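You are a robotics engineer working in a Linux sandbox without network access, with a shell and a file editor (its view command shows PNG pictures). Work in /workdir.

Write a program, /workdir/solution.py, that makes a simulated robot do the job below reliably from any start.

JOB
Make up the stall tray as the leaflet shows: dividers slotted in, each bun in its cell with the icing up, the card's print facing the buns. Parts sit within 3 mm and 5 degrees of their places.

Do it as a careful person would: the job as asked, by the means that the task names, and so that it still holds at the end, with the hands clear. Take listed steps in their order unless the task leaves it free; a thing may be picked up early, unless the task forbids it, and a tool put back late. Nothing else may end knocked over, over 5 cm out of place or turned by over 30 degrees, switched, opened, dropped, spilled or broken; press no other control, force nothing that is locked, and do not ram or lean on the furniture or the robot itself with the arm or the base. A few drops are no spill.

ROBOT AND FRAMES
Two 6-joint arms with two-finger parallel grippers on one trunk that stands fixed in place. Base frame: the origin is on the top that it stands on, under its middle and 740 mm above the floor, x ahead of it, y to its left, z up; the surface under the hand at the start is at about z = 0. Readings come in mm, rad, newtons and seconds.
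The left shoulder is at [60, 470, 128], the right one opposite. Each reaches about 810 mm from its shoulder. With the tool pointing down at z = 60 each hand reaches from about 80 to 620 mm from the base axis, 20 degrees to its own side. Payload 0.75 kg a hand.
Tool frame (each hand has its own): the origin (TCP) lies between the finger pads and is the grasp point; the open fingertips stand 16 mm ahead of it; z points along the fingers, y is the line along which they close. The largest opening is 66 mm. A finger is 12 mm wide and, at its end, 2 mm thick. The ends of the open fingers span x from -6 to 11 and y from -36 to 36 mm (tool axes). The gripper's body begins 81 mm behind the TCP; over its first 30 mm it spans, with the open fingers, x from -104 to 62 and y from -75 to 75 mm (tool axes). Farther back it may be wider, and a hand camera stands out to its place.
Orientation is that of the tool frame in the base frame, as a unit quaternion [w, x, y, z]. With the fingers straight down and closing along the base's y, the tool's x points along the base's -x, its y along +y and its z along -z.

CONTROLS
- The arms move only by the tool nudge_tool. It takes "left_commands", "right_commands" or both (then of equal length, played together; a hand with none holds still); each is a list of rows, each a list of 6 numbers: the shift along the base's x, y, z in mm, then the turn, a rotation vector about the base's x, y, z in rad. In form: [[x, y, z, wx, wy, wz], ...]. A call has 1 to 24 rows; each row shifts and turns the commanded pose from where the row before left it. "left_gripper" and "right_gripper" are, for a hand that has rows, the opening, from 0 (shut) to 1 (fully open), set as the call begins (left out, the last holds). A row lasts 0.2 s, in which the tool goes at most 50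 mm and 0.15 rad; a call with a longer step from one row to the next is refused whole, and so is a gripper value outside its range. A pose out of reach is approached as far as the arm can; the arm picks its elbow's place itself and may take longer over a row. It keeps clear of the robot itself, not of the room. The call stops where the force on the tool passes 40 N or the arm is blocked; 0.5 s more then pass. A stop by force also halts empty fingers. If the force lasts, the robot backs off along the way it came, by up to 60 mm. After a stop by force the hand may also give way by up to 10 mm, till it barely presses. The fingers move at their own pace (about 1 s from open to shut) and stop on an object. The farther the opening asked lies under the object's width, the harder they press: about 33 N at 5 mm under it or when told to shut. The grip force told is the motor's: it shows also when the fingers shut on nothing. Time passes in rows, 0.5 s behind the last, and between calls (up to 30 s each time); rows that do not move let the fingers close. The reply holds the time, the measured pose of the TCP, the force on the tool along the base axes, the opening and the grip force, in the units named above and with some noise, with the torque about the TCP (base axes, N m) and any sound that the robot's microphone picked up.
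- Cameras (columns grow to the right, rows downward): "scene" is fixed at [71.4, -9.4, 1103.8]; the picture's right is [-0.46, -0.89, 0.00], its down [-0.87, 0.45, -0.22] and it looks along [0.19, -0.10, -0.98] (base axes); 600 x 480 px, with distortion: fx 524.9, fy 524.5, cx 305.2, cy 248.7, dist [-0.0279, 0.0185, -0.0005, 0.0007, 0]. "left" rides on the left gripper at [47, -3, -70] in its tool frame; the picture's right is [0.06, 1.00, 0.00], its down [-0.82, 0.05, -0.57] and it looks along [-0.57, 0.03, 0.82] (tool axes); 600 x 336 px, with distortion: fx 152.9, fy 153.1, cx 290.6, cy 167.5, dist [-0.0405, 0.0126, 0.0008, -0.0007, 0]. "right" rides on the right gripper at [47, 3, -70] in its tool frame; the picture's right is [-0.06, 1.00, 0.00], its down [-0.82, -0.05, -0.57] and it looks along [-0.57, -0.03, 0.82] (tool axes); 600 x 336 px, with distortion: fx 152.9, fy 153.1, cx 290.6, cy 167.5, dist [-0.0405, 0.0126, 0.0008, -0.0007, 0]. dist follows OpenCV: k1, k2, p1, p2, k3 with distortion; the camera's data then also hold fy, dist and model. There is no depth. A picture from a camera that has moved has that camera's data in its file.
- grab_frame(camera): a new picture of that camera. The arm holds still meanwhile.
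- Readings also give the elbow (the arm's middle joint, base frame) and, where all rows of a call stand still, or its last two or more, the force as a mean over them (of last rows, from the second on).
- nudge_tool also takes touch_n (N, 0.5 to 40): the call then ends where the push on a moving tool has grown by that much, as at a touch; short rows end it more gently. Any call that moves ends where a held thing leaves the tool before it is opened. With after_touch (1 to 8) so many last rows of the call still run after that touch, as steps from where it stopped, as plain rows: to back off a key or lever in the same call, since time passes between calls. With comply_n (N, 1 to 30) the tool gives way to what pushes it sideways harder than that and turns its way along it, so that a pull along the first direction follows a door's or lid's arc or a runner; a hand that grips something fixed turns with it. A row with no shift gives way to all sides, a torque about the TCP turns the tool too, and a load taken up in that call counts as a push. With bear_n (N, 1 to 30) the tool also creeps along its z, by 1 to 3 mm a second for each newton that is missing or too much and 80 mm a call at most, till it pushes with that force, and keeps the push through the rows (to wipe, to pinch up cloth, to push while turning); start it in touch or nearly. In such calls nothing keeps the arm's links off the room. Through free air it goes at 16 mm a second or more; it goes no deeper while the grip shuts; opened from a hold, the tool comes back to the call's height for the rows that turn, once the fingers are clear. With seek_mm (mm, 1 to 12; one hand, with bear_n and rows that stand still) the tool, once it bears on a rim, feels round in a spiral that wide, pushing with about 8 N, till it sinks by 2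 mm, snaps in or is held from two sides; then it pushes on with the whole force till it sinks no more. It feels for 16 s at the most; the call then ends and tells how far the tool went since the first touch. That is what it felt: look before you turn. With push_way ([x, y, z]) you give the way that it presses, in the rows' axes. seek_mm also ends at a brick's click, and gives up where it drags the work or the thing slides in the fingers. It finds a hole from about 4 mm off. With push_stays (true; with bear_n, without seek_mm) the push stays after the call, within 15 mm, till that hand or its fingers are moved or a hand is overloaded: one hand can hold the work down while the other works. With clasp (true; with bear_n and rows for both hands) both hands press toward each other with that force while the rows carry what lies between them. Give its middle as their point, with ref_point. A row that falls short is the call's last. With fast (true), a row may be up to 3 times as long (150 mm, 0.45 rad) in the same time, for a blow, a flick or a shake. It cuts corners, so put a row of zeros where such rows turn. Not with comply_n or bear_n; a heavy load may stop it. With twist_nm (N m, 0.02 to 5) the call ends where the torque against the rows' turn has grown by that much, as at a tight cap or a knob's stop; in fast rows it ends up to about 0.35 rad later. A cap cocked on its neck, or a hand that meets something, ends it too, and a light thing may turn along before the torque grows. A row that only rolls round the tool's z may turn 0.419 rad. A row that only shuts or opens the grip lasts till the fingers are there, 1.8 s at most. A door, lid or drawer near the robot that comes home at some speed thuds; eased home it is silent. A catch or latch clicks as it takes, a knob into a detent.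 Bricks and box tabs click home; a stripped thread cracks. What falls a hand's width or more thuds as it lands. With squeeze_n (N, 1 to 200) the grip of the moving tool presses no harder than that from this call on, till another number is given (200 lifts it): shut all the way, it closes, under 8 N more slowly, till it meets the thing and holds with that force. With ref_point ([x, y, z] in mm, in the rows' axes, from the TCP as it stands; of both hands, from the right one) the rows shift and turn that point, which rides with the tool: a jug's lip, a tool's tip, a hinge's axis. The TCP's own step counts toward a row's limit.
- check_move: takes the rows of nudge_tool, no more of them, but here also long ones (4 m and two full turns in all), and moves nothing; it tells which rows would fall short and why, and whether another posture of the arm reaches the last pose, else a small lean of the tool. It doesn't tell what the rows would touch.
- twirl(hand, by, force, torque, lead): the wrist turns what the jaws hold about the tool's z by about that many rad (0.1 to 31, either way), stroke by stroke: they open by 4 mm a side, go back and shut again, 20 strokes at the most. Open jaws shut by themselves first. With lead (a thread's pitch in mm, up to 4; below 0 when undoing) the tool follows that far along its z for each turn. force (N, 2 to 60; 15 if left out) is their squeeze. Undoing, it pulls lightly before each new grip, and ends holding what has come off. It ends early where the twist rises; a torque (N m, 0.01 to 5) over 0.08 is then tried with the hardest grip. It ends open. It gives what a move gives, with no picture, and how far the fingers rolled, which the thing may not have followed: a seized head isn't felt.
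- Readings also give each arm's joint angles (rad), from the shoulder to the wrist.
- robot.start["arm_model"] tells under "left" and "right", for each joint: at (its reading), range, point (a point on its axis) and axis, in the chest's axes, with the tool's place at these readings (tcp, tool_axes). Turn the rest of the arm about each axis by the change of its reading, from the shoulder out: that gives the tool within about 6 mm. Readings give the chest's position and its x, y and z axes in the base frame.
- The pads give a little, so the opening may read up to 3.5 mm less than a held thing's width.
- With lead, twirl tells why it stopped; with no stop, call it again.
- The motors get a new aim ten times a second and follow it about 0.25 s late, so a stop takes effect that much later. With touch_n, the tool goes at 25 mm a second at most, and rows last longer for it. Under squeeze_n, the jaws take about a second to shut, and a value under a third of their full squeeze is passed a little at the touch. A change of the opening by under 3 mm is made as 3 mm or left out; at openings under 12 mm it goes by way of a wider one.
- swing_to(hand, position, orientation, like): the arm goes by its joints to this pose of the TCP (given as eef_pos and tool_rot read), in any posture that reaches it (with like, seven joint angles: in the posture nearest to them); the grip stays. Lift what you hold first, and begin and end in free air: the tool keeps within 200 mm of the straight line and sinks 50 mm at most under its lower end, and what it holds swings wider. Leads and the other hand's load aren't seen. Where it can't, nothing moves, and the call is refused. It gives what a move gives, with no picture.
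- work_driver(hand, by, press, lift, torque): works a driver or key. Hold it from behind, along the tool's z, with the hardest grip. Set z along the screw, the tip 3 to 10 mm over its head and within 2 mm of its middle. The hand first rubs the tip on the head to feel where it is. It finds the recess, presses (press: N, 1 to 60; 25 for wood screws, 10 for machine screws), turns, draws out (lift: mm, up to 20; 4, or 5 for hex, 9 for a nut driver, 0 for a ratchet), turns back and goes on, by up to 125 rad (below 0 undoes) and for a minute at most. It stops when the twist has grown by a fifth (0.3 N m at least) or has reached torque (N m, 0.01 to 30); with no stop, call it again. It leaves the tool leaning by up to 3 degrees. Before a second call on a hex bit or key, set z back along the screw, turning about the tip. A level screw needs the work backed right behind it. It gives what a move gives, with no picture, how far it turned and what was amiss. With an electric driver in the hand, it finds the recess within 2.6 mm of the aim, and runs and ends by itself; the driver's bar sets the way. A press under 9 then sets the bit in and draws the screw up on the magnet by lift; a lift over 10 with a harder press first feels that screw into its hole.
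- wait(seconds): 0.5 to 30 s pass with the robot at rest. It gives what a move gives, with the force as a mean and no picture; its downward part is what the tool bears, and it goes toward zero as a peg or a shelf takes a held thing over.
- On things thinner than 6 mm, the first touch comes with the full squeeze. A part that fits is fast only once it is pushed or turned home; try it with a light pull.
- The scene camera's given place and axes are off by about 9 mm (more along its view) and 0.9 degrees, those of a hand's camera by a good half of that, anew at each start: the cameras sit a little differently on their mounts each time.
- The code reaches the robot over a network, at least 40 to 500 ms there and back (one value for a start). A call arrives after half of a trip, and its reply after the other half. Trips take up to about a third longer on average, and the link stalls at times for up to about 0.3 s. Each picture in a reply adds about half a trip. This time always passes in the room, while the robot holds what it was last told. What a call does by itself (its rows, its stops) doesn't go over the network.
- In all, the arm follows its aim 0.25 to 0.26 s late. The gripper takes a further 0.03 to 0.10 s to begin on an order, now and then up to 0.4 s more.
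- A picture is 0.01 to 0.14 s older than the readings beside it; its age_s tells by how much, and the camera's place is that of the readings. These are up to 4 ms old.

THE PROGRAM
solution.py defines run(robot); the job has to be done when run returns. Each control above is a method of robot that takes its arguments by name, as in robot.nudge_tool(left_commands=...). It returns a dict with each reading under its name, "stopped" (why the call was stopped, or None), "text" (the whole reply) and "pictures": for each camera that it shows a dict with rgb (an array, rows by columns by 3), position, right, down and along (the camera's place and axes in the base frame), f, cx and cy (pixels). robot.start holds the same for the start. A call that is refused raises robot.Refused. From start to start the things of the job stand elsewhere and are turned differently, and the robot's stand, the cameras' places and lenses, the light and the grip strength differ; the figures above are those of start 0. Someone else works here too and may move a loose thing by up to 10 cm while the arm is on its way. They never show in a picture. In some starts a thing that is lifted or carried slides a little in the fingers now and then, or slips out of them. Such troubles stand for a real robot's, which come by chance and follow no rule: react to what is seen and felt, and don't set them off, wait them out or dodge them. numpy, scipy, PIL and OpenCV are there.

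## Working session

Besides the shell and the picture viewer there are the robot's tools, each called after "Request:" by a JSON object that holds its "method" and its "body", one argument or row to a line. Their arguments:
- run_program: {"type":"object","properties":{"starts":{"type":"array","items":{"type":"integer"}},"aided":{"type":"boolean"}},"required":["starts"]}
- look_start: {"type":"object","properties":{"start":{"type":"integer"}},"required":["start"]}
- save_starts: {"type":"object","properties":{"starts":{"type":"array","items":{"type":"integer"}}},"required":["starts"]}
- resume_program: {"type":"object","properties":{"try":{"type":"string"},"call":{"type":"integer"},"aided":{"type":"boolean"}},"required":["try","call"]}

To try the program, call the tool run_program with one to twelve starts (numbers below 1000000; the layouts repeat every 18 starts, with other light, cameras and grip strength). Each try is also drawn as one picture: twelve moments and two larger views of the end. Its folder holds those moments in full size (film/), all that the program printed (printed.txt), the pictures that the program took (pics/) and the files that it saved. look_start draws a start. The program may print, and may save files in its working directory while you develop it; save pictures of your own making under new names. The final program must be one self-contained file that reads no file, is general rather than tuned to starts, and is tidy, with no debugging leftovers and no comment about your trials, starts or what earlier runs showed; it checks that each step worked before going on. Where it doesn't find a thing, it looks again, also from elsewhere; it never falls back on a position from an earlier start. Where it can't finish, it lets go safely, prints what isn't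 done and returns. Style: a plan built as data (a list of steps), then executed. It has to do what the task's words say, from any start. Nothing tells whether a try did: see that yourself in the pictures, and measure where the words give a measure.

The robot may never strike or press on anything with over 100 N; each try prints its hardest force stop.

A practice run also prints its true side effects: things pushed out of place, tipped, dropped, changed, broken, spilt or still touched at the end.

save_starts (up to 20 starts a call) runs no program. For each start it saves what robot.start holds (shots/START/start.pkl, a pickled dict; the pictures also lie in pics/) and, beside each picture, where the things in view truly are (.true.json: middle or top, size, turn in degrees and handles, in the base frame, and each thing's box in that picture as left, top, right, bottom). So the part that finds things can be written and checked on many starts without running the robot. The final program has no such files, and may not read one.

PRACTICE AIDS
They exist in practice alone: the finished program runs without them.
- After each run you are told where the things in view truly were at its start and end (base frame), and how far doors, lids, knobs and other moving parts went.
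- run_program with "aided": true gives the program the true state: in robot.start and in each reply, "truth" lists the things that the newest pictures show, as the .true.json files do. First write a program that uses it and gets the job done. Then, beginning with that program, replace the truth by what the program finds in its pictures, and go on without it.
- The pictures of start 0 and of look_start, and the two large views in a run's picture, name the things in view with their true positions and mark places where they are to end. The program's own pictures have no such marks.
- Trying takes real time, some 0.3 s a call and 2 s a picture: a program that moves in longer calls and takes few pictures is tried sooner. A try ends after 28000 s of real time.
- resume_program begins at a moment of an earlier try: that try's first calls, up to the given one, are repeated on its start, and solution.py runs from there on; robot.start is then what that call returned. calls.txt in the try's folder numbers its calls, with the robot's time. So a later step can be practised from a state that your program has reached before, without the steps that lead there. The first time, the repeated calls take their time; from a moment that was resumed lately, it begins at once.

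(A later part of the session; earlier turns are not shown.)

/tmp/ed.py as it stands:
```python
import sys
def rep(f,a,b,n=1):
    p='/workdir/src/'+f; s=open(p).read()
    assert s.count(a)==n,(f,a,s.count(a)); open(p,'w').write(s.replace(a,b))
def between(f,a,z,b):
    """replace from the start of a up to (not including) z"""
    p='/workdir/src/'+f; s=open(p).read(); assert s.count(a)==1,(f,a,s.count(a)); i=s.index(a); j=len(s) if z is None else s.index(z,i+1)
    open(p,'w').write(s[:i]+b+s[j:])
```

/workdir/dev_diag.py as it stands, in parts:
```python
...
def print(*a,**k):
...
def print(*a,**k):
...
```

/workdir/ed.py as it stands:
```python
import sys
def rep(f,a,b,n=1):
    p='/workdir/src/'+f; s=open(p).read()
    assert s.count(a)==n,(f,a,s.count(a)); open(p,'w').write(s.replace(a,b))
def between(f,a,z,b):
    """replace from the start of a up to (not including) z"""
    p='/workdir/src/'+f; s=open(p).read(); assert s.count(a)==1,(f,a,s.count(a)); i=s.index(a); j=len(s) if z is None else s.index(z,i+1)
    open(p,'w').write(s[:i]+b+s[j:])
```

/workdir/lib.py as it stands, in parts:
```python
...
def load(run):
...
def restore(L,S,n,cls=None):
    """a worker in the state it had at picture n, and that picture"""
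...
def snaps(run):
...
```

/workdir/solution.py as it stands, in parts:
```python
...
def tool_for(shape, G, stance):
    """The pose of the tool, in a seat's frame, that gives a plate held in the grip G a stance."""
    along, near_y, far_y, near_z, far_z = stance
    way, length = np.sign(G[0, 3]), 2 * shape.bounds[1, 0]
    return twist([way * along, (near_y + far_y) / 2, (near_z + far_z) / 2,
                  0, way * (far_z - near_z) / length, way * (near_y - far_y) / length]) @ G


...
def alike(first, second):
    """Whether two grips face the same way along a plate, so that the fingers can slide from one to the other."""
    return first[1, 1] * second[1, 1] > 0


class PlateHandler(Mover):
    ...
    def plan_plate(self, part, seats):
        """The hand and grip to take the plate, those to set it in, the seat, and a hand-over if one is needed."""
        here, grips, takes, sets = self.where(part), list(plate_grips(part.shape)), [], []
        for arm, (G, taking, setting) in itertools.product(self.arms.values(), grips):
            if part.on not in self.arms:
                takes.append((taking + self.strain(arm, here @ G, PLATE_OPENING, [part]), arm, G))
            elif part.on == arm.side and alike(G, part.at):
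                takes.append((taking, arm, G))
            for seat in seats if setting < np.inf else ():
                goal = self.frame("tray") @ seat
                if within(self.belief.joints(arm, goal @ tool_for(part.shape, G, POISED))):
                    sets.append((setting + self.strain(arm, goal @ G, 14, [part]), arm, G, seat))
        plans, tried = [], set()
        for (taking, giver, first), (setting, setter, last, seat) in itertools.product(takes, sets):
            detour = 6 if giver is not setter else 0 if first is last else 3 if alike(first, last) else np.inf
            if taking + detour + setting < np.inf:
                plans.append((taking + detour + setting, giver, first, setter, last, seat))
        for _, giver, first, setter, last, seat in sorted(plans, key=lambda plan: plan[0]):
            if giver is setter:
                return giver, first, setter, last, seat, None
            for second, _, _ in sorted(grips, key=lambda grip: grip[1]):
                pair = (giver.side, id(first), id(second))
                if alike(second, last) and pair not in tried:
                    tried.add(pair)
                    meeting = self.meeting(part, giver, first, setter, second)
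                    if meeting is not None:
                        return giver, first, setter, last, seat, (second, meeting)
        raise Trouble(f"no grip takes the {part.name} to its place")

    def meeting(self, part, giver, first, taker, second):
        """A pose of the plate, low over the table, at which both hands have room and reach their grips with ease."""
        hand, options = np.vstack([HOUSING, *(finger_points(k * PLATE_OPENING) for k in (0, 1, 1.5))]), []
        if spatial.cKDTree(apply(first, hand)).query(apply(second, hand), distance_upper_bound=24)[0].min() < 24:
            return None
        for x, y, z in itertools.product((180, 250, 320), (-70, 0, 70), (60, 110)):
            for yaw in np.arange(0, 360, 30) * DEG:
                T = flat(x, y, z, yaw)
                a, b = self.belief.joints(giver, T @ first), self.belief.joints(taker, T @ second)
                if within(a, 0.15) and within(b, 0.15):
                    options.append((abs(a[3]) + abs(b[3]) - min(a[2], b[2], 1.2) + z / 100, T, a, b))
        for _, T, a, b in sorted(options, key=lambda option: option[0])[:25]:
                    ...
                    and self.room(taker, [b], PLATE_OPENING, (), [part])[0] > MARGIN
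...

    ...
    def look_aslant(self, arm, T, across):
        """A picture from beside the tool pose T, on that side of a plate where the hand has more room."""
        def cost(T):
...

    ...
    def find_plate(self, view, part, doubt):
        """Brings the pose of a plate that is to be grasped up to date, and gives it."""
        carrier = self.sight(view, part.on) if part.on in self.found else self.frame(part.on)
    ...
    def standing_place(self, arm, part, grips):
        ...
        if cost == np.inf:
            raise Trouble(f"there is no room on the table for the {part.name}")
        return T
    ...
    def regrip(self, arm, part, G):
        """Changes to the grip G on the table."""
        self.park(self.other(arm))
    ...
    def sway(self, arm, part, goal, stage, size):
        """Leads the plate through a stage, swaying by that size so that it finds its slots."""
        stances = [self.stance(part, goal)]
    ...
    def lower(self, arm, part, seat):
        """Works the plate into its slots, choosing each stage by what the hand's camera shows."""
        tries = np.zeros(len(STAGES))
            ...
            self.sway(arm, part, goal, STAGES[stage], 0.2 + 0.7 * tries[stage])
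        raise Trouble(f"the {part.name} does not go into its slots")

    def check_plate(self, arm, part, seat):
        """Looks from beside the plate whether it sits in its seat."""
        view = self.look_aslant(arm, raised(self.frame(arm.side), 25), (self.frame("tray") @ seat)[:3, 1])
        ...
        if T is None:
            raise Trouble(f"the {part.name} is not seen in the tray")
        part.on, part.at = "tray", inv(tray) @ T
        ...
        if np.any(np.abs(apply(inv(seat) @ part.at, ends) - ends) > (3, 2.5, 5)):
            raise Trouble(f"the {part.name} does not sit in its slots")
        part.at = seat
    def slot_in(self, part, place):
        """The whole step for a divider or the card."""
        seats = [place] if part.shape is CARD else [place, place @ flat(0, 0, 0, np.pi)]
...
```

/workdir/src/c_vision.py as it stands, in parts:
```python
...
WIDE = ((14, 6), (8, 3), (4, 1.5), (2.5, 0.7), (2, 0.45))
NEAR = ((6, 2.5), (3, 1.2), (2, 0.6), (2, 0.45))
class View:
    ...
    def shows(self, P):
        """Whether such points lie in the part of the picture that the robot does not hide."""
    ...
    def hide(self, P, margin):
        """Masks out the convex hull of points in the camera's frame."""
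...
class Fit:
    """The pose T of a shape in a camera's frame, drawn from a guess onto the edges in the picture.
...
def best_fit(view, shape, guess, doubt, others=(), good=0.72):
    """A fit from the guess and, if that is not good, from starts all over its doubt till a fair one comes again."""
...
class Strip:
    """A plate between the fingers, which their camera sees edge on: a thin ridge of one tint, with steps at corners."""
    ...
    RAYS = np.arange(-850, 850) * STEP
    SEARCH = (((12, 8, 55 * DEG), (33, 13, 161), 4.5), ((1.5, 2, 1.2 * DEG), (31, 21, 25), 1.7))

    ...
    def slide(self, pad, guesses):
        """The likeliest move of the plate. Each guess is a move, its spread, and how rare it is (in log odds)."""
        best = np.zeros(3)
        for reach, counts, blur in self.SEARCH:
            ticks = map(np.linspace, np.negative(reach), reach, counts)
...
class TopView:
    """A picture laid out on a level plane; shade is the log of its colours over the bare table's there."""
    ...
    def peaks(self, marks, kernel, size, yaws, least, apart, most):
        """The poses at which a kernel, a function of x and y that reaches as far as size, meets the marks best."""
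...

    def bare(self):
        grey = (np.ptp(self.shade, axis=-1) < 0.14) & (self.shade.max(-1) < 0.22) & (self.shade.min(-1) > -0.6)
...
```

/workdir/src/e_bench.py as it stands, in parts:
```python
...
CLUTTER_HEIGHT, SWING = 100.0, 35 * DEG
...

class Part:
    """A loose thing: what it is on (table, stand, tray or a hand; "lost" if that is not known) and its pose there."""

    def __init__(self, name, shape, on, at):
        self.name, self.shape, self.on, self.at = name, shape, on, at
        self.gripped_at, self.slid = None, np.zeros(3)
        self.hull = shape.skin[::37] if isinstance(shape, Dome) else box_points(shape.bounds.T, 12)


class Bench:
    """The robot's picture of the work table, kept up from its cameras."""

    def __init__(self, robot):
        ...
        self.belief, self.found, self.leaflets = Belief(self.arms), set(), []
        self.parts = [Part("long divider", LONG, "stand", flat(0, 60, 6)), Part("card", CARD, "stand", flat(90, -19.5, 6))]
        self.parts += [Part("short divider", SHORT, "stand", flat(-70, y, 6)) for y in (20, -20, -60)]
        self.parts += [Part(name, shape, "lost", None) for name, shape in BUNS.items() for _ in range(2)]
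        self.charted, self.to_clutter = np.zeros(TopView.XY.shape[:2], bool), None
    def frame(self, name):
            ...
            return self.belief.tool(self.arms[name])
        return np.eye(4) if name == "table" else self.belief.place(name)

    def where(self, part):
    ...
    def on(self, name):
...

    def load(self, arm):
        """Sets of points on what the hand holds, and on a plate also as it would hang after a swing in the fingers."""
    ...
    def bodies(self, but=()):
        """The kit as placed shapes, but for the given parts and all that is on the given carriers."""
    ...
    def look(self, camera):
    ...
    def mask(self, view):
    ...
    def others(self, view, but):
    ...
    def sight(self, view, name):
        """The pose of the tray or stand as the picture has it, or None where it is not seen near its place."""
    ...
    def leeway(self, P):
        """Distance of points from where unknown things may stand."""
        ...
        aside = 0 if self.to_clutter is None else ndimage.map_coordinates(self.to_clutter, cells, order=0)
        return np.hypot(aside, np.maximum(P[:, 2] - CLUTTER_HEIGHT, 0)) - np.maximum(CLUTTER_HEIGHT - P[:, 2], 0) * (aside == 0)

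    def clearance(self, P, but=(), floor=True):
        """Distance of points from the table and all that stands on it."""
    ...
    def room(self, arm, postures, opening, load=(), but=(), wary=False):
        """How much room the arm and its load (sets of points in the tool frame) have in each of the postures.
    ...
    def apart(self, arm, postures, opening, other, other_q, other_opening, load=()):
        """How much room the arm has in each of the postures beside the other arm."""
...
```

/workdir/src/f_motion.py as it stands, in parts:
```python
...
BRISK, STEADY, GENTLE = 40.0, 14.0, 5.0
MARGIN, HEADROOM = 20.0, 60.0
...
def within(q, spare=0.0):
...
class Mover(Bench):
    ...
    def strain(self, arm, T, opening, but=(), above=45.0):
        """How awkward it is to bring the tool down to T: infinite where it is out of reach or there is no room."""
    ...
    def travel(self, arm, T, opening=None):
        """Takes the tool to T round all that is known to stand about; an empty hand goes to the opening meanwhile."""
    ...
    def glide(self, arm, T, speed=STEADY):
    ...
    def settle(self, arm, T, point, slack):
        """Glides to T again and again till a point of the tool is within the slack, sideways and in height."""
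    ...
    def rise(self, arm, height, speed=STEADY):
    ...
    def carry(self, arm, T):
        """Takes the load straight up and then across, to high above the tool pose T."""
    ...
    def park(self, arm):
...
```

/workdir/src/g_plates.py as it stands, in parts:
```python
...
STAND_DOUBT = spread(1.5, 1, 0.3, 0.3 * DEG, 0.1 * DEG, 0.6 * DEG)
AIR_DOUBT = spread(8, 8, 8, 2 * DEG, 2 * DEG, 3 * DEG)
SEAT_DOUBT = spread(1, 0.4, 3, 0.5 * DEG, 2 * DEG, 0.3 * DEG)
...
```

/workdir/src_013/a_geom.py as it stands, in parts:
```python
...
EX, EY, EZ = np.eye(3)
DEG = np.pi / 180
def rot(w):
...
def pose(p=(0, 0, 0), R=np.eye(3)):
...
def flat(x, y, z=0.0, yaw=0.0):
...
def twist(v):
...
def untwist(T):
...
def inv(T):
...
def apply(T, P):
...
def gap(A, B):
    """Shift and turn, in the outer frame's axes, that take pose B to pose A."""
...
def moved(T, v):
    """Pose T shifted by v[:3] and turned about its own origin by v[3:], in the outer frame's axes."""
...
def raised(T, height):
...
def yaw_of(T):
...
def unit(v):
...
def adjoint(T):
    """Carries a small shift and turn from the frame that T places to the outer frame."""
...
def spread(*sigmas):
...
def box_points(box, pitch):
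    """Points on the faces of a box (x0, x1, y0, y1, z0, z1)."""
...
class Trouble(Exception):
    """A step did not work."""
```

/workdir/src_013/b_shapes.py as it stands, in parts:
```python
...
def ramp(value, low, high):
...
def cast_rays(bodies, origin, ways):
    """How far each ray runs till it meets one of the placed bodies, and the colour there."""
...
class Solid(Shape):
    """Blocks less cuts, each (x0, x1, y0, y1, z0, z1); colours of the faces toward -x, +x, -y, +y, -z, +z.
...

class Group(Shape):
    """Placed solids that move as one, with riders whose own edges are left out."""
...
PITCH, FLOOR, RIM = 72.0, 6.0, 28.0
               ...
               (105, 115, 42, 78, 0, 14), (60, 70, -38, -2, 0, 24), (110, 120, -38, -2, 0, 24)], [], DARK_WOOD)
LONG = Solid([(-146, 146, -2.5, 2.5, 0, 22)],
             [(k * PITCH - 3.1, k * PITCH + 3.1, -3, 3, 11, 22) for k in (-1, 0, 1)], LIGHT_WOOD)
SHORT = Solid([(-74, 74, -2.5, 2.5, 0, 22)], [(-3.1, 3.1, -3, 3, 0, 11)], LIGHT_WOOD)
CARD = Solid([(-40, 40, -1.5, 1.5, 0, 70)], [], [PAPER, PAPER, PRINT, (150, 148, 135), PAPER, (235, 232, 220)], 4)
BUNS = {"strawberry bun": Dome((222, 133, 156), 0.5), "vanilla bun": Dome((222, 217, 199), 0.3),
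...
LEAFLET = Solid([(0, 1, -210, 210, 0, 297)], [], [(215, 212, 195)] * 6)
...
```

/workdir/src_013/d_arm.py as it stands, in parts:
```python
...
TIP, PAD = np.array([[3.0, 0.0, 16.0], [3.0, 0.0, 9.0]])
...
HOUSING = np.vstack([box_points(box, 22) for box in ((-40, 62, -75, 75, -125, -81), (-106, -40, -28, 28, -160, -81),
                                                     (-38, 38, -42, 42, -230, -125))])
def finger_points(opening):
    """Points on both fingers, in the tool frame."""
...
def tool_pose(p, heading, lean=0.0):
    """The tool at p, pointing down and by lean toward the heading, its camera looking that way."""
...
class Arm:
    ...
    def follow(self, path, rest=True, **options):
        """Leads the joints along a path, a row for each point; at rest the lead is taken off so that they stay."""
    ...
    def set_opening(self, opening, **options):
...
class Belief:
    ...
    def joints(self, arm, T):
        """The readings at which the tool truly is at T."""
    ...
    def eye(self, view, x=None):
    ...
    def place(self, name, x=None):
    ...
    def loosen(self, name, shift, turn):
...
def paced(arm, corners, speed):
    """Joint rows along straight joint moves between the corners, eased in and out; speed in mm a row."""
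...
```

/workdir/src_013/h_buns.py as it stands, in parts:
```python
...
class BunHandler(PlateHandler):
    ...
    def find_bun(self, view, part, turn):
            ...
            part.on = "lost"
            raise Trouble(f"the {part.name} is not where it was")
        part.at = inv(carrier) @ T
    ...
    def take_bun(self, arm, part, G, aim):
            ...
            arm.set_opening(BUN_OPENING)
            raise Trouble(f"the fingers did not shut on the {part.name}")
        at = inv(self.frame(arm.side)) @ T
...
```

View /workdir/v/a.png

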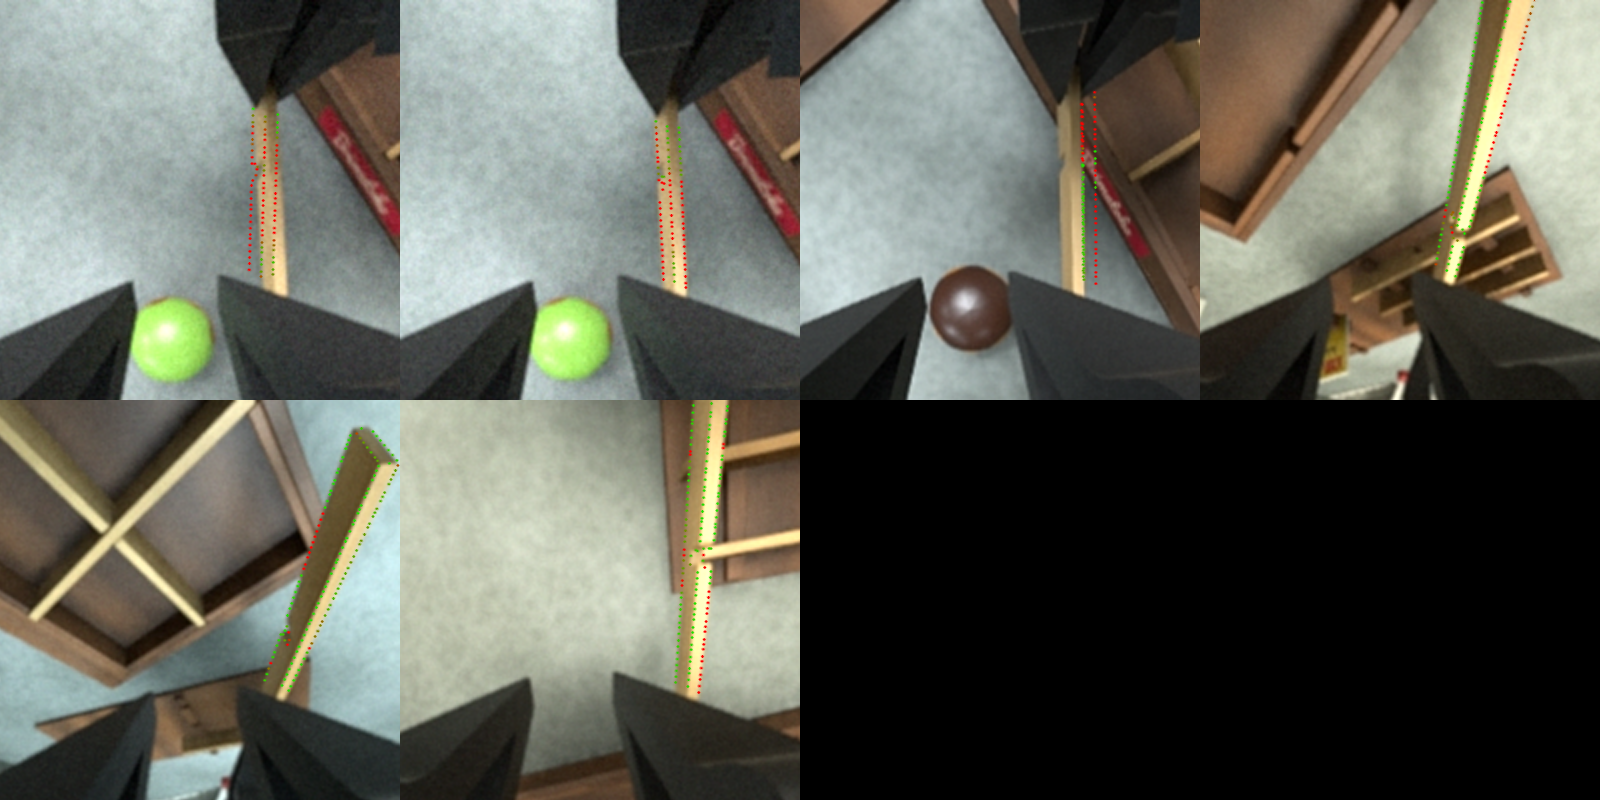

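```bash
cd /workdir && python - <<'E'
from ed import *
rep('b_shapes.py','''class Group(Shape):''','''class Plate(Solid):
    """A divider or the card. Its faces may be in the light or in the shade, so a step in hue alone also counts."""

    def judge(self, profile, wanted):
        hue = wanted - wanted.mean(1, keepdims=True)
        hue = np.where(np.linalg.norm(hue, axis=1, keepdims=True) > 0.3, hue, wanted)
        return np.maximum(super().judge(profile, wanted), super().judge(profile, hue))


class Group(Shape):''')
rep('b_shapes.py','LONG = Solid(','LONG = Plate('); rep('b_shapes.py','SHORT = Solid(','SHORT = Plate('); rep('b_shapes.py','CARD = Solid(','CARD = Plate(')
E
cat > t55.py <<'E'
"""all plate spottings of runs, with and without hue"""
from lib import *
R={}
for run in sys.argv[1:]:
    L=load(run); S=snaps(run); ns=sorted(S)
    for n,nx in zip(ns,ns[1:]):
        c=S[n]['caller']
        if c not in('look_aslant','grasp_plate') or n>200: continue
        b,v=restore(L,S,n); held=[p for p in b.parts if p.on in b.arms]; eye=b.belief.eye(v)
        if held: part=held[0]; near=b.where(part); d,k=(AIR_DOUBT,'air') if c=='look_aslant' else (STAND_DOUBT,'air2')
        else:
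            k='stand' if c=='grasp_plate' else 'tray'; d=STAND_DOUBT if k=='stand' else SEAT_DOUBT; T=b.sight(v,k); eye=b.belief.eye(v)
            if T is None: continue
            if k=='stand': part=min([p for p in b.on(k)],key=lambda p:np.linalg.norm((inv(b.where(p))@b.frame(v.camera))[:3,3]*[.1,1,0]))
            else: part=[p for p in b.parts[:1]+b.parts[2:5]+b.parts[1:2] if p.on=='tray'][-1]
            near=T@part.at
        o=[]
        for cls in (Solid,Plate):
            part.shape.__class__=cls; f=Fit(v,part.shape,inv(eye)@near,d,b.others(v,[part]),NEAR)
            if f.score<.45 or k=='air': f=best_fit(v,part.shape,inv(eye)@near,d,b.others(v,[part]))
            o+=[f.score,*(untwist(inv(near)@eye@f.T)[:3])]
        R.setdefault(k+('C' if part.shape is CARD else ''),[]).append(o)
        if k=='air' or min(o[0],o[4])<.5: print(run[4:],n,k,part.name[:5],np.round(o,2))
for k,r in R.items(): r=np.array(r); print(k,len(r),'min',r[:,[0,4]].min(0),'mean',r.mean(0),'sd',r.std(0))
E
python t55.py 013_start14 013_start8 013_start9 013_start1 > o1.txt & python t55.py 013_start6 012_start10 012_start6 013_start2 013_start7 >o2.txt; wait; cat o1.txt o2.txt
```

```text
start14 44 tray long  [0.5  0.33 0.19 1.12 0.5  0.33 0.18 1.11]
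start14 142 air short [ 0.31 -8.16  2.5  -0.9   0.53 -2.    2.89 -1.16]
start14 165 air short [ 0.37  0.15 -4.47 -6.83  0.55 -1.51  2.18 -4.45]
start14 188 air short [ 0.35  2.26 -4.44 -9.69  0.53 -2.72  3.62 -1.94]
start8 119 air short [ 0.5  10.39  2.37  2.22  0.64 -0.7  -1.73 -5.37]
start8 123 air2 short [ 0.5  -0.01  0.75 -0.09  0.46  0.31 -1.32 -0.01]
start9 106 air short [  0.55 -13.71  -0.75  13.49   0.63   0.79  -3.86  10.47]
start1 46 stand short [ 0.49 -0.54  0.16  0.07  0.48 -0.54  0.16  0.07]
stand 32 min [0.49 0.48] mean [ 0.79 -0.31  0.02 -0.    0.79 -0.32  0.03  0.  ] sd [0.08 0.69 0.08 0.1  0.08 0.69 0.08 0.1 ]
tray 15 min [0.5 0.5] mean [ 0.66 -0.03  0.01  0.45  0.66 -0.03  0.01  0.44] sd [0.1  0.51 0.1  0.53 0.1  0.5  0.1  0.53]
air 5 min [0.31 0.53] mean [ 0.42 -1.81 -0.96 -0.34  0.58 -1.23  0.62 -0.49] sd [0.09 8.38 3.08 8.09 0.05 1.21 2.9  5.7 ]
air2 4 min [0.5  0.46] mean [ 0.61 -0.01 -0.92 -0.06  0.63  0.07 -1.5  -0.03] sd [0.07 0.01 1.37 0.02 0.1  0.14 0.98 0.02]
standC 6 min [0.69 0.69] mean [ 0.76 -0.24 -0.17  0.04  0.76 -0.24 -0.17  0.04] sd [0.06 0.58 0.15 0.05 0.06 0.58 0.15 0.06]
trayC 3 min [0.7  0.77] mean [ 0.76 -0.26 -0.16  0.83  0.8  -0.24 -0.15  0.81] sd [0.05 0.25 0.04 0.21 0.03 0.26 0.02 0.24]
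start6 25 air long  [  0.77  -0.65 -11.12  10.85   0.76  -0.65 -10.65   9.32]
start6 27 air2 long  [0.49 0.74 1.24 0.02 0.62 0.91 1.27 0.06]
start10 48 air short [  0.71 -12.05  -8.13  -8.03   0.77 -11.56  -8.6   -6.65]
start10 52 air2 short [ 0.49  0.94 -0.17  0.08  0.74  0.94 -0.15  0.09]
start10 95 air short [ 0.71 -5.99 -4.01  2.68  0.78 -5.88 -3.87  2.91]
start10 149 air short [ 0.74 -6.   -4.22  0.95  0.77 -6.1  -4.66 -0.06]
start10 197 air card [ 0.55  0.31 -2.08  3.22  0.55  0.31 -2.08  3.22]
start6 25 air long  [0.66 3.42 6.2  5.56 0.66 3.27 6.42 4.81]
start6 152 air card [0.59 3.61 3.66 5.49 0.6  3.37 3.59 5.32]
start6 154 air2 card [ 0.45 -0.96 -1.42  0.05  0.45 -0.96 -1.42  0.05]
start6 156 air2 card [ 0.4   1.03 -0.26  1.2   0.47  0.44 -0.27 -0.03]
start6 163 air card [0.62 1.04 2.83 3.22 0.62 0.6  2.68 2.93]
start6 167 air2 card [ 0.45  1.93 -0.07  2.77  0.54  0.49  0.    0.01]
stand 34 min [0.66 0.7 ] mean [ 0.8  -0.22 -0.03  0.01  0.81 -0.21 -0.03  0.02] sd [0.05 0.42 0.12 0.08 0.04 0.43 0.11 0.07]
air 5 min [0.66 0.66] mean [ 0.72 -4.25 -4.26  2.4   0.75 -4.18 -4.27  2.06] sd [0.04 5.27 5.86 6.2  0.05 5.08 5.9  5.32]
air2 10 min [0.49 0.58] mean [ 0.55  0.44  0.12 -0.58  0.64  0.65  0.14  0.  ] sd [0.05 1.1  0.46 1.76 0.05 1.   0.45 0.08]
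tray 16 min [0.58 0.58] mean [ 0.74  0.16 -0.09  0.2   0.75  0.16 -0.08  0.18] sd [0.08 0.39 0.13 0.48 0.08 0.35 0.12 0.48]
standC 8 min [0.59 0.59] mean [ 0.77 -0.43 -0.46  0.02  0.77 -0.43 -0.46  0.02] sd [0.09 0.53 0.38 0.03 0.09 0.53 0.38 0.03]
airC 3 min [0.55 0.55] mean [0.59 1.65 1.47 3.98 0.59 1.43 1.39 3.82] sd [0.03 1.42 2.53 1.07 0.03 1.38 2.49 1.07]
air2C 5 min [0.4  0.45] mean [ 0.48  0.76 -0.88  0.81  0.51  0.35 -0.87  0.01] sd [0.06 1.18 0.8  1.08 0.04 0.98 0.81 0.04]
trayC 2 min [0.71 0.71] mean [ 0.72  0.13 -0.09  1.62  0.72  0.09 -0.09  1.64] sd [0.01 0.18 0.02 0.23 0.01 0.16 0.02 0.23]
```

```bash
cd /workdir && python - <<'E'
from ed import *
# ---- vision
rep('c_vision.py','SEARCH = (((12, 8, 55 * DEG), (33, 13, 161), 4.5)','SEARCH = (((12, 12, 55 * DEG), (33, 19, 161), 4.5)')
rep('c_vision.py','''        best = np.zeros(3)
        for reach, counts''','''        best = np.array([0, -4.0, 0])
        for reach, counts''')
rep('c_vision.py','''    def bare(self):''','''    def strips(self, shape):
        """Poses of straight strips of light wood that are as long as a divider."""
        def kernel(x, y):
            beyond, aside = np.abs(x) - shape.bounds[1, 0], np.abs(y)
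            return np.select([(beyond < 0) & (aside < 4), (beyond < 6) & (aside < 17), (beyond < 20) & (aside < 24)],
                             [1.0, 0.0, -0.3], 0)
        r, g, b = self.shade.transpose(2, 0, 1)
        marks = ramp(g - b, 0.1, 0.25) * ramp(2 * g - r - b, -0.05, 0.08) * (r - g > 0.04) * (g - b < 1.1)
        return self.peaks(marks, kernel, shape.bounds[1, 0] + 24, np.arange(0, 180, 2) * DEG, 0.3, 25, 3)

    def bare(self):''')
# ---- bench
between('e_bench.py','class Part:','\n\nclass Bench','''class Part:
    """A loose thing: what it is on (table, stand, tray or a hand) and its pose there.

    A thing that is "lost" keeps the pose at which it was last known, if there is one. home is what it was last
    taken from, with its pose there; gripped_at is its pose as the fingers shut, and slid how it has moved since."""

    def __init__(self, name, shape, on, at):
        self.name, self.shape, self.on, self.at = name, shape, on, at
        self.home, self.gripped_at, self.slid = (on, at), None, np.zeros(3)
        self.hull = shape.skin[::37] if isinstance(shape, Dome) else box_points(shape.bounds.T, 12)
''')
rep('e_bench.py','''        return np.eye(4) if name == "table" else self.belief.place(name)
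''','''        return np.eye(4) if name in ("table", "lost") else self.belief.place(name)
''')
rep('e_bench.py','''    def load(self, arm):''','''    def lose(self, part):
        part.on, part.at = "lost", self.where(part)

    def load(self, arm):''')
rep('e_bench.py','''        self.parts = [Part("long divider", LONG, "stand", flat(0, 60, 6)), Part("card", CARD, "stand", flat(90, -19.5, 6))]
''','''        self.parts = [Part("long divider", LONG, "stand", flat(0, 60, 6)),
                      Part("card", CARD, "stand", flat(90, -19.5, 6))]
''')
rep('e_bench.py','''        return np.hypot(aside, np.maximum(P[:, 2] - CLUTTER_HEIGHT, 0)) - np.maximum(CLUTTER_HEIGHT - P[:, 2], 0) * (aside == 0)
''','''        above = P[:, 2] - CLUTTER_HEIGHT
        return np.where(aside == 0, above, np.hypot(aside, np.maximum(above, 0)))
''')
E
cat > src/g_plates.py <<'E'


# ---------------------------------------------------------------- holding dividers and card

# How deep the fingertips go over the top edge, and where along the plate they may hold it, each with the least lean
# (degrees) at which the camera then sees enough of an end or a notch to set the plate in.
HOLDS = {LONG: (16, {-40: -30, 40: -30, -95: 90, 95: 90}), SHORT: (16, {-30: 10, -60: -30, 30: 90, 60: 90}),
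         CARD: (22, {-14: -30, -29: 90, 14: 90, 29: 90})}
# A divider over a level frame on the ground: upright, and fallen to either side.
LIES = [np.eye(4), *(pose((0, side * 11, 2.5), rot(EX * side * np.pi / 2)) for side in (1, -1))]
# How far a plate slides (along, up) and turns in the fingers.
CARRIED, JOLTED, SLIPPED, SWUNG, KNOCKED = np.array([[2.5, 1.2, 0.7], [1.5, 2, 3], [2.5, 7, 4], [1.5, 3, 25],
                                                     [6, 5, 12]]) * [1, 1, DEG]
PINCH_DOUBT = spread(0.01, 0.5, 0.01, 0.5 * DEG, 0.01 * DEG, 0.6 * DEG)
STAND_DOUBT = spread(1.5, 1, 0.3, 0.3 * DEG, 0.1 * DEG, 0.6 * DEG)
GROUND_DOUBT = spread(5, 4, 1.2, 3 * DEG, 0.7 * DEG, 2.5 * DEG)
AIR_DOUBT = spread(6, 7, 7, 1.5 * DEG, 1.5 * DEG, 2 * DEG)
SEAT_DOUBT = spread(1, 0.4, 3, 0.5 * DEG, 2 * DEG, 0.3 * DEG)


def span(shape, G):
    """The width of a shape between the fingers in a grip G, which is the pose of the tool in the shape's frame."""
    return np.ptp(shape.bounds[:, np.abs(G[:3, 1]).argmax()])


def wide(shape, G):
    """The opening at which the fingers come down over a plate."""
    return span(shape, G) + 19


def shut_on(arm, shape, G):
    return 0.3 * span(shape, G) < arm.opening < 1.1 * span(shape, G) + 2


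def by_faces(G):
    return abs(G[1, 1]) > 0.7


def alike(first, second):
    """Whether two grips face the same way along a plate, so that the fingers can slide from one to the other."""
    return first[1, 1] * second[1, 1] > 0


def backed(G, height):
    """A grip drawn back from the plate, square to its length."""
    return moved(G, -height * unit(G[:3, 2] * [0, 1, 1]))


def face_grips(shape):
    """Grips over the top edge, each with what it costs to take the plate so and to set it in so."""
    depth, offsets = HOLDS[shape]
    for offset, way, lean in itertools.product(offsets, (1, -1), (0, 10, -10, 20, -20, 30, -30, 40)):
        G = tool_pose((way * offset, 0, shape.bounds[1, 2] - depth), np.arccos(way), lean * DEG) @ pose(-TIP)
        off_middle, awkward = abs(offset) / shape.bounds[1, 0], (lean / (15 if shape is CARD else 20)) ** 2
        yield G, off_middle + abs(lean) / 30, off_middle + awkward if lean >= offsets[offset] else np.inf


def edge_grips(shape):
    """Grips on both long edges of a fallen divider, each with its cost."""
    for lie, offset, way, lean in itertools.product(LIES[1:], HOLDS[shape][1], (1, -1), (0, 15, -15, 30)):
        G = tool_pose((way * offset, 0, 0.8 + abs(lean) / 10), np.arccos(way), lean * DEG) @ pose(-TIP)
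        yield inv(lie) @ G, abs(offset) / shape.bounds[1, 0] + abs(lean) / 20


class PlateFinder(Mover):
    """Sees dividers and the card: where they stand, in the fingers, and wherever they may have fallen."""

    def spot_plate(self, view, part, near, doubt):
        """How well the picture shows the plate close to the pose near (0 to 1), and its pose."""
        eye, others = self.belief.eye(view), self.others(view, [part])
        fit = Fit(view, part.shape, inv(eye) @ near, doubt, others, NEAR)
        if fit.score < 0.45 or doubt is AIR_DOUBT:
            fit = best_fit(view, part.shape, inv(eye) @ near, doubt, others)
        return fit.score * (fit.count > 25), eye @ fit.T

    def rested(self, part, T, ceiling):
        """The level pose T, raised and pitched till the plate rests on what is under it, up to a ceiling."""
        middle = part.shape.bounds.mean(0)
        P, above = apply(T, part.shape.points), apply(T, middle) * [1, 1, 0] + 1e5 * EZ
        share = cast_rays(self.bodies([part, *self.arms]), above, P * [1, 1, 0] - above)[0]
        sunk, slopes = np.clip(1e5 * (1 - share), 0, ceiling) - P[:, 2], np.linspace(-0.4, 0.4, 161)
        lifts = (sunk - np.outer(slopes, part.shape.points[:, 0])).max(1)
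        best = np.argmin(lifts + np.abs(slopes))
        return raised(moved(T @ pose(middle), np.r_[0, 0, 0, np.cross(T[:3, 0], EZ) * slopes[best]]),
                      lifts[best]) @ pose(-middle)

    def spot_fallen(self, view, part, spot, yaw):
        """Tries each way in which a divider may lie with its middle seen at the spot; gives the best score and pose."""
        eye, others, tried, fits = self.belief.eye(view), self.others(view, [part]), [], []
        ray = spot - eye[:3, 3]
        for lie, ceiling in itertools.product(LIES, (FLOOR, 50)):
            middle = spot
            for _ in range(3):
                T = self.rested(part, flat(*middle[:2], 0, yaw) @ lie, ceiling)
                middle = eye[:3, 3] + ray * (apply(T, part.shape.bounds.mean(0))[2] - eye[2, 3]) / ray[2]
            if not any(np.allclose(T, other, atol=0.03) for other in tried):
                tried.append(T)
                doubt = adjoint(inv(lie)) @ GROUND_DOUBT @ adjoint(inv(lie)).T
                fits += [Fit(view, part.shape, inv(eye) @ T, doubt, others, stages) for stages in (NEAR, WIDE)]
        fit = max(fits, key=lambda fit: fit.score * min(fit.count, 70))
        return fit.score * (fit.count > 50), eye @ fit.T

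    def find_plates(self, view):
        """Looks for each lost plate where it was taken from, and for a divider also all over the picture."""
        for part in [part for part in self.on("lost") if isinstance(part.shape, Plate)]:
            carrier, at = part.home
            options = [(*self.spot_plate(view, part, self.frame(carrier) @ at, STAND_DOUBT), carrier)]
            if part.shape is not CARD:
                known = [(LEAFLET, T) for T in self.leaflets] + self.bodies(self.arms)[len(self.found):]
                for shape, T in known:
                    view.hide(apply(inv(self.belief.eye(view)) @ T, box_points(shape.bounds.T, 30)), 1)
                spots = TopView(view, self.belief.eye(view), 15).strips(part.shape)
                self.mask(view)
                options += [(*self.spot_fallen(view, part, raised(T, 15)[:3, 3], yaw_of(T)), "table") for T in spots]
            score, T, on = max(options, key=lambda option: option[0] + 0.03 * (option[2] != "table"))
            if score > 0.55:
                part.on, part.at = on, inv(self.frame(on)) @ T

    def find_plate(self, view, part, doubt):
        """Brings the pose of a plate that is to be grasped up to date, and gives it."""
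        carrier, before = self.see(view, part.on) if part.on in self.found else self.frame(part.on), self.where(part)
        if part.on == "table" and part.shape is not CARD:
            score, T = self.spot_fallen(view, part, apply(before, part.shape.bounds.mean(0)), yaw_of(before))
        else:
            score, T = self.spot_plate(view, part, carrier @ part.at, doubt)
        if score > 0.4:
            part.at = inv(carrier) @ T
        elif part.on not in self.arms:
            self.lose(part)
        if score <= 0.4 or np.linalg.norm(gap(T, before) / [40, 40, 40, 0.4, 0.4, 0.4]) > 1:
            raise Trouble(f"the {part.name} is not where it was")
        return T

    def track(self, view, part, doubt):
        """Brings the pose of a plate in the fingers up to date: as pinched, near its last pose, or rarely far off."""
        def square(at):
            return Fit(view, part.shape, inv(arm.mount) @ at, PINCH_DOUBT, None, NEAR[1:]).T

        arm, pad = self.arms[part.on], apply(inv(part.gripped_at), PAD) * [1, 0, 1]
        guesses = [(0, CARRIED, 0), (part.slid, doubt, 0), (part.slid, SLIPPED, 3), (part.slid, SWUNG, 3),
                   (part.slid, KNOCKED, 6)]
        along, up, turn = move = Strip(view, part.shape, square(part.gripped_at)).slide(pad, guesses)
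        loose = up < -7 or abs(turn) > 9 * DEG if doubt is JOLTED else up < -4.5 or abs(turn) > 4.5 * DEG
        if loose or not shut_on(arm, part.shape, inv(part.at)):
            raise Trouble(f"the {part.name} has slipped in the fingers")
        part.at = arm.mount @ square(part.gripped_at @ pose(pad + (along, 0, up), rot(EY * turn)) @ pose(-pad))
        if np.linalg.norm((move - part.slid) / [2.5, 3, 1.5 * DEG]) > 1:
            part.slid = move


class PlateHandler(PlateFinder):
    """Takes plates up, changes the grip on them and passes them from hand to hand."""

    def pinch(self, arm, part, T):
        """Shuts the fingers on the plate, which is at T and comes square between them."""
        arm.set_opening(0, squeeze_n=200)
        at, middle = inv(self.frame(arm.side)) @ T, part.shape.bounds.mean(0)
        if not shut_on(arm, part.shape, inv(at)):
            arm.set_opening(wide(part.shape, inv(at)))
            raise Trouble(f"the fingers did not shut on the {part.name}")
        across = at[:3, np.abs(at[1, :3]).argmax()]
        at = pose(TIP, rot(np.cross(across, EY * np.sign(across[1])))) @ pose(-TIP) @ at
        if part.on in self.found:
            part.home = part.on, part.at
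        part.on, part.slid = arm.side, np.zeros(3)
        part.at = part.gripped_at = moved(at, -EY * apply(at, middle)[1])

    def look_aslant(self, arm, T, across, opening):
        """A picture from beside the tool pose T, on that side of a plate where the hand has more room."""
        def cost(T):
            q, other = self.belief.joints(arm, T), self.other(arm)
            crowded = self.apart(arm, [q], opening, other, other.q, other.opening)[0] < MARGIN
            return min(self.strain(arm, T, opening, above=0), 9) + 9 * crowded

        options = [(cost(moved(T, way * 45 * across)) + 4 * (way == 0), way) for way in (1, -1, 0)]
        self.travel(arm, moved(T, min(options)[1] * 45 * across), opening)
        return self.look(arm.side)

    def grasp_plate(self, arm, part, G):
        """Brings the open fingers down over the plate by sight and shuts them; on its edges, down to the ground."""
        depth, opening, T = HOLDS[part.shape][0], wide(part.shape, G), self.where(part)
        if part.on in self.arms:
            back = moved(backed(G, depth + 45), 15 * np.sign(G[0, 3]) * EX)
            T = self.find_plate(self.look_aslant(arm, T @ back, T[:3, 1], opening), part, AIR_DOUBT)
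        self.travel(arm, T @ backed(G, depth + 45), opening)
        for height, speed in ((depth + 10, STEADY), (0 if by_faces(G) else -2.5, GENTLE)):
            T = self.find_plate(self.look(arm.side), part, STAND_DOUBT)
            self.glide(arm, T @ backed(G, height), speed)
        self.pinch(arm, part, T)

    def take_plate(self, arm, part, G):
        self.park(self.other(arm))
        self.grasp_plate(arm, part, G)
        self.rise(arm, 35, GENTLE)

    def standing_place(self, arm, part, grips):
        """A pose for the plate on the bare table, near the hand, where that reaches the grips."""
        def reached(T):
            return all(within(self.belief.joints(arm, raised(T @ G, z)), 0.1) for G in grips for z in (0, 140))

        lie = min(LIES, key=lambda lie: (lie @ grips[0])[2, 2])
        places = [flat(x, y, 0, yaw * DEG) for x in range(110, 540, 35) for y in range(-455, 456, 35)
                  for yaw in range(0, 360, 20)]
        reach, here = part.shape.bounds[1, 0] + 10, self.frame(arm.side)
        P = np.vstack([apply(T, np.linspace((-reach, 0, 15), (reach, 0, 15), 11)) for T in places])
        rooms = np.minimum(self.clearance(P, list(self.arms), floor=False), self.leeway(P)).reshape(len(places), -1)
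        options = [(np.linalg.norm(gap(T @ lie @ grips[0], here) * [1, 1, 0, 0, 0, 40]) / 200 - min(room, 50) / 15,
                    T @ lie) for T, room in zip(places, rooms.min(1)) if room > 15]
        options = (option for option in sorted(options, key=first) if reached(option[1]))
        options = [(cost + sum(self.strain(arm, T @ G, wide(part.shape, G), [part]) for G in grips), T)
                   for cost, T in itertools.islice(options, 60)]
        cost, T = min(options, key=first, default=(np.inf, None))
        if cost == np.inf:
            raise Trouble(f"there is no room on the table for the {part.name}")
        return T

    def stand_up(self, arm, part, T):
        """Lets the plate down onto the table at T, between loose fingers.

        It comes down on an arc about its far corner and settles by itself, however it has slid or swung."""
        G = inv(part.gripped_at)
        tool = raised(T @ G, HOLDS[part.shape][0] - 8 if by_faces(G) else 3)
        spoke = apply(tool, PAD) - apply(T, -np.sign(G[0, 3]) * part.shape.bounds[1] * EX)
        hinge, low = unit(np.cross(spoke, EZ)), np.arcsin(unit(spoke)[2])
        turns = np.linspace(min(np.pi / 2 - low, 0.85), 0, 8)
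        arc = [moved(tool, rot(hinge * turn) @ spoke - spoke) for turn in turns]
        self.carry(arm, arc[0])
        self.glide(arm, arc[0])
        arm.follow(paced(arm, np.array([arm.q, *(self.belief.joints(arm, step) for step in arc[1:])]), 1.5 * GENTLE))
        arm.set_opening(span(part.shape, G) + 5)
        here = self.frame(arm.side) @ part.gripped_at
        part.on, part.at = "table", raised(here, T[2, 3] - here[2, 3])

    def regrip(self, arm, part, G):
        """Changes to the grip G on the table."""
        self.park(self.other(arm))
        self.stand_up(arm, part, self.standing_place(arm, part, [inv(part.gripped_at), G]))
        self.glide(arm, part.at @ G, GENTLE)
        self.pinch(arm, part, part.at)
        self.rise(arm, 35, GENTLE)

    def meeting(self, part, giver, given, taken):
        """A pose of the plate, low over the table, at which both hands have room and reach their grips with ease."""
        taker, options, opening = self.other(giver), [], wide(part.shape, taken)
        hand = np.vstack([HOUSING, *(finger_points(width) for width in (0, 22, 40))])
        if spatial.cKDTree(apply(given, hand)).query(apply(taken, hand), distance_upper_bound=24)[0].min() < 24:
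            return None
        _, side, up = -unit(given[:3, 2] * [0, 1, 1]) - unit(taken[:3, 2] * [0, 1, 1])
        for x, y, z, yaw in itertools.product((180, 250, 320), (-70, 0, 70), (60, 110), range(0, 360, 30)):
            T = flat(x, y, z, yaw * DEG) @ pose(R=rot(EX * np.arctan2(side, up)))
            a, b = self.belief.joints(giver, T @ given), self.belief.joints(taker, T @ taken)
            if within(a, 0.15) and within(b, 0.15):
                options.append((abs(a[3]) + abs(b[3]) - min(a[2], b[2], 1.2) + z / 100, T, a, b))
        for _, T, a, b in sorted(options, key=first)[:25]:
            if (self.room(giver, [a], wide(part.shape, given), [apply(inv(given), part.hull)], [part])[0] > MARGIN
                    and self.room(taker, [b], opening, (), [part])[0] > MARGIN
                    and self.apart(giver, [a], span(part.shape, given), taker, b, opening)[0] > 8):
                return T
        return None

    def passing(self, part, giver, given, then=None):
        """The other hand's grip, facing as the grip then does, and the plate's pose for a hand-over; or None."""
        for taken, _, _ in sorted(face_grips(part.shape), key=lambda grip: grip[1]):
            meeting = self.meeting(part, giver, given, taken) if then is None or alike(taken, then) else None
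            if meeting is not None:
                return taken, meeting
        return None

    def hand_over(self, part, G, meeting):
        giver, given = self.arms[part.on], inv(part.at)
        taker = self.other(giver)
        self.park(taker)
        self.carry(giver, meeting @ given)
        self.glide(giver, meeting @ given)
        if by_faces(given):
            self.track(self.look(giver.side), part, CARRIED)
        self.grasp_plate(taker, part, G)
        giver.set_opening(wide(part.shape, given))
        self.glide(giver, self.frame(giver.side) @ pose(-40 * EZ))

    def set_upright(self, part):
        """Takes a fallen divider by its edges and passes it to the other hand, which takes it by its faces."""
        if part.on in self.arms:
            takes = [(0, self.arms[part.on], inv(part.at))]
        else:
            takes = [(cost + self.strain(arm, self.where(part) @ G, wide(part.shape, G), [part]), arm, G)
                     for arm in self.arms.values() for G, cost in edge_grips(part.shape)]
        for cost, giver, G in sorted(takes, key=first):
            passing = self.passing(part, giver, G) if cost < np.inf else None
            if passing:
                if part.on not in self.arms:
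                    self.take_plate(giver, part, G)
                return self.hand_over(part, *passing)
        raise Trouble(f"no grip takes up the fallen {part.name}")


# ---------------------------------------------------------------- slotting them in
# A stance is a plate's pose against its seat: its shift toward the end nearer the fingers, how far that end and the
# other are aside, and their heights. The near end goes into its slot first, slides to the slot's end, the far end
# follows, and then both sink. Each stage is a list of stances, with the rows to take to each and how it sways there.

DEPTH = RIM - FLOOR
POISED = np.array([-2.2, 0, 0, DEPTH + 4, DEPTH + 18])
STAGES = (
    [((-2.2, 0, 0, DEPTH - 7, DEPTH + 8), 16, (0, 1, 0, 0, 0))],
    [((1.8, 0, 0, DEPTH - 7, DEPTH + 4), 7, (0, 0, 0, 0, 0)),
     ((1.8, 0, 0, DEPTH - 9, DEPTH - 6), 16, (0, 0, 1.3, 0, 0))],
    [((0.3, 0, 0, 6, 6), 10, (1, 0, 0, 0, 0)), ((0, 0, 0, -3, -3), 10, (0.7, 0.4, 0.4, 0, 0))],
)
SEAT_OPENING = 14.0


def tool_for(shape, G, stance):
    """The pose of the tool, in a seat's frame, that gives a plate held in the grip G a stance."""
    along, near_y, far_y, near_z, far_z = stance
    way, length = np.sign(G[0, 3]), 2 * shape.bounds[1, 0]
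    return twist([way * along, (near_y + far_y) / 2, (near_z + far_z) / 2,
                  0, way * (far_z - near_z) / length, way * (near_y - far_y) / length]) @ G


class PlateSetter(PlateHandler):
    """Slots dividers and the card into the tray."""

    def plan_plate(self, part, seats):
        """The hand and grip to take the plate, those to set it in, the seat, and a hand-over if one is needed."""
        here, grips, takes, sets = self.where(part), list(face_grips(part.shape)), [], []
        for arm, (G, taking, setting) in itertools.product(self.arms.values(), grips):
            if part.on not in self.arms:
                takes.append((taking + self.strain(arm, here @ G, wide(part.shape, G), [part]), arm, G))
            elif part.on == arm.side and alike(G, part.at):
                takes.append((taking, arm, G))
            for seat in seats if setting < np.inf else ():
                goal = self.frame("tray") @ seat
                if within(self.belief.joints(arm, goal @ tool_for(part.shape, G, POISED))):
                    sets.append((setting + self.strain(arm, goal @ G, SEAT_OPENING, [part]), arm, G, seat))
        plans, tried = [], set()
        for (taking, giver, given), (setting, setter, last, seat) in itertools.product(takes, sets):
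            detour = 6 if giver is not setter else 0 if given is last else 3 if alike(given, last) else np.inf
            if taking + detour + setting < np.inf:
                plans.append((taking + detour + setting, giver, given, setter, last, seat))
        for _, giver, given, setter, last, seat in sorted(plans, key=first):
            key = (giver.side, id(given), alike(given, last))
            passing = None if giver is setter or key in tried else self.passing(part, giver, given, last)
            if giver is setter or passing:
                return giver, given, setter, last, seat, passing
            tried.add(key)
        raise Trouble(f"no grip takes the {part.name} to its place")

    def stance(self, part, goal):
        way = int(np.sign(inv(part.at)[0, 3]))
        ends = np.outer([way, -way], part.shape.bounds[1] * EX)
        near, far = apply(inv(goal) @ self.where(part), ends) - ends
        return np.array([way * (near[0] + far[0]) / 2, near[1], far[1], near[2], far[2]])

    def sway(self, arm, part, goal, stage, size):
        """Leads the plate through a stage, swaying by that size so that it finds its slots."""
        stances = [self.stance(part, goal)]
        for stance, rows, sway in stage:
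            t = np.arange(1, rows + 1)
            swing = size * np.sin(0.9 * t) * np.minimum((rows - t) / 3, 1)
            stances += list(stances[-1] + np.outer(np.minimum(1.3 * t / rows, 1), stance - stances[-1])
                            + np.outer(swing, sway))
        poses = [goal @ tool_for(part.shape, inv(part.at), stance) for stance in stances[1:]]
        arm.follow(np.array([self.belief.joints(arm, T) for T in poses]))
        self.belief.loosen("tray", 2, 0.5 * DEG)

    def lower(self, arm, part, seat):
        """Works the plate into its slots, choosing each stage by what the hand's camera shows."""
        tries = np.zeros(len(STAGES))
        for _ in range(13):
            view = self.look(arm.side)
            self.track(view, part, JOLTED if tries.any() else CARRIED)
            goal = self.see(view, "tray") @ seat
            along, aside, _, near, far = self.stance(part, goal)
            if tries[2] and max(near, far) < 5.5:
                return
            stage = 0 if near > DEPTH - 3.5 or abs(aside) > 2.5 or along < -5 else 1 if far > DEPTH - 3 else 2
            if tries[stage] == 3:
                break
            if stage == 0:
                poised = goal @ tool_for(part.shape, inv(part.at), POISED)
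                if near > DEPTH + 9:
                    self.glide(arm, *((raised(poised, 20), STEADY) if near > DEPTH + 40 else (poised, GENTLE)))
                    continue
                end = apply(part.at, np.sign(inv(part.at)[0, 3]) * part.shape.bounds[1] * EX)
                self.settle(arm, poised, end, (0.9, 3))
            tries[stage] += 1
            self.sway(arm, part, goal, STAGES[stage], 0.2 + 0.7 * tries[stage])
        raise Trouble(f"the {part.name} does not go into its slots")

    def check_plate(self, arm, part, seat):
        """Looks from beside the plate whether it sits in its seat."""
        across = (self.frame("tray") @ seat)[:3, 1]
        view = self.look_aslant(arm, raised(self.frame(arm.side), 25), across, wide(part.shape, np.eye(4)))
        self.lose(part)
        tray = self.see(view, "tray")
        score, T = self.spot_plate(view, part, tray @ seat, SEAT_DOUBT)
        if score < 0.42:
            raise Trouble(f"the {part.name} is not seen in the tray")
        part.on, part.at = "tray", inv(tray) @ T
        ends = np.outer(part.shape.bounds[:, 0], EX)
        if np.any(np.abs(apply(inv(seat) @ part.at, ends) - ends) > (3, 2.5, 5)):
            raise Trouble(f"the {part.name} does not sit in its slots")
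        part.at = seat

    def slot_in(self, part, place):
        """The whole step for a divider or the card."""
        if not (by_faces(part.at) if part.on in self.arms else self.where(part)[2, 2] > 0.75):
            self.set_upright(part)
        seats = [place] if part.shape is CARD else [place, place @ flat(0, 0, 0, np.pi)]
        giver, given, arm, last, seat, passing = self.plan_plate(part, seats)
        sure = part.on == "stand" or part.on in self.arms
        (self.regrip if part.on in self.arms else self.take_plate)(giver, part, given)
        if passing:
            self.hand_over(part, *passing)
        if passing or last is not given or not sure:
            self.regrip(arm, part, last)
        self.carry(arm, self.frame("tray") @ seat @ inv(part.at))
        self.lower(arm, part, seat)
        arm.set_opening(SEAT_OPENING)
        part.on, part.at = part.home = "tray", seat
        self.rise(arm, HOLDS[part.shape][0] + 22)
        self.check_plate(arm, part, seat)
E
grep -n "key=lambda option: option\[0\])\|key=lambda pair: pair\[0\])\|first" src/[a-f]*.py src/h*.py src/i*.py | cut -c1-140
```

```text
src/c_vision.py:152:        first, last, inner = np.log1p(blur * ndimage.gaussian_filter1d(self.marks, blur))
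src/c_vision.py:162:            merits.append(first[low] + last[high] + between + self.area[high] - self.area[low])
src/e_bench.py:130:            first, second = sorted(rivals, key=lambda key: -rivals[key].score)[:2]
src/e_bench.py:131:            if first[0] == name and rivals[first].score > max(0.55, rivals[second].score + 0.04):
src/e_bench.py:132:                fits.append(rivals[first])
src/e_bench.py:176:                _, part, T = min(pairs, key=lambda pair: pair[0])
src/h_buns.py:19:                   key=lambda option: option[0])
src/h_buns.py:28:                best = min(best, (cost + taking + setting, arm, G, here, there), key=lambda option: option[0])
src/h_buns.py:32:        """Spots on the bare table with room round them, those first that both arms reach best."""
src/h_buns.py:60:        cost, *plan = min(options, key=lambda option: option[0])
```

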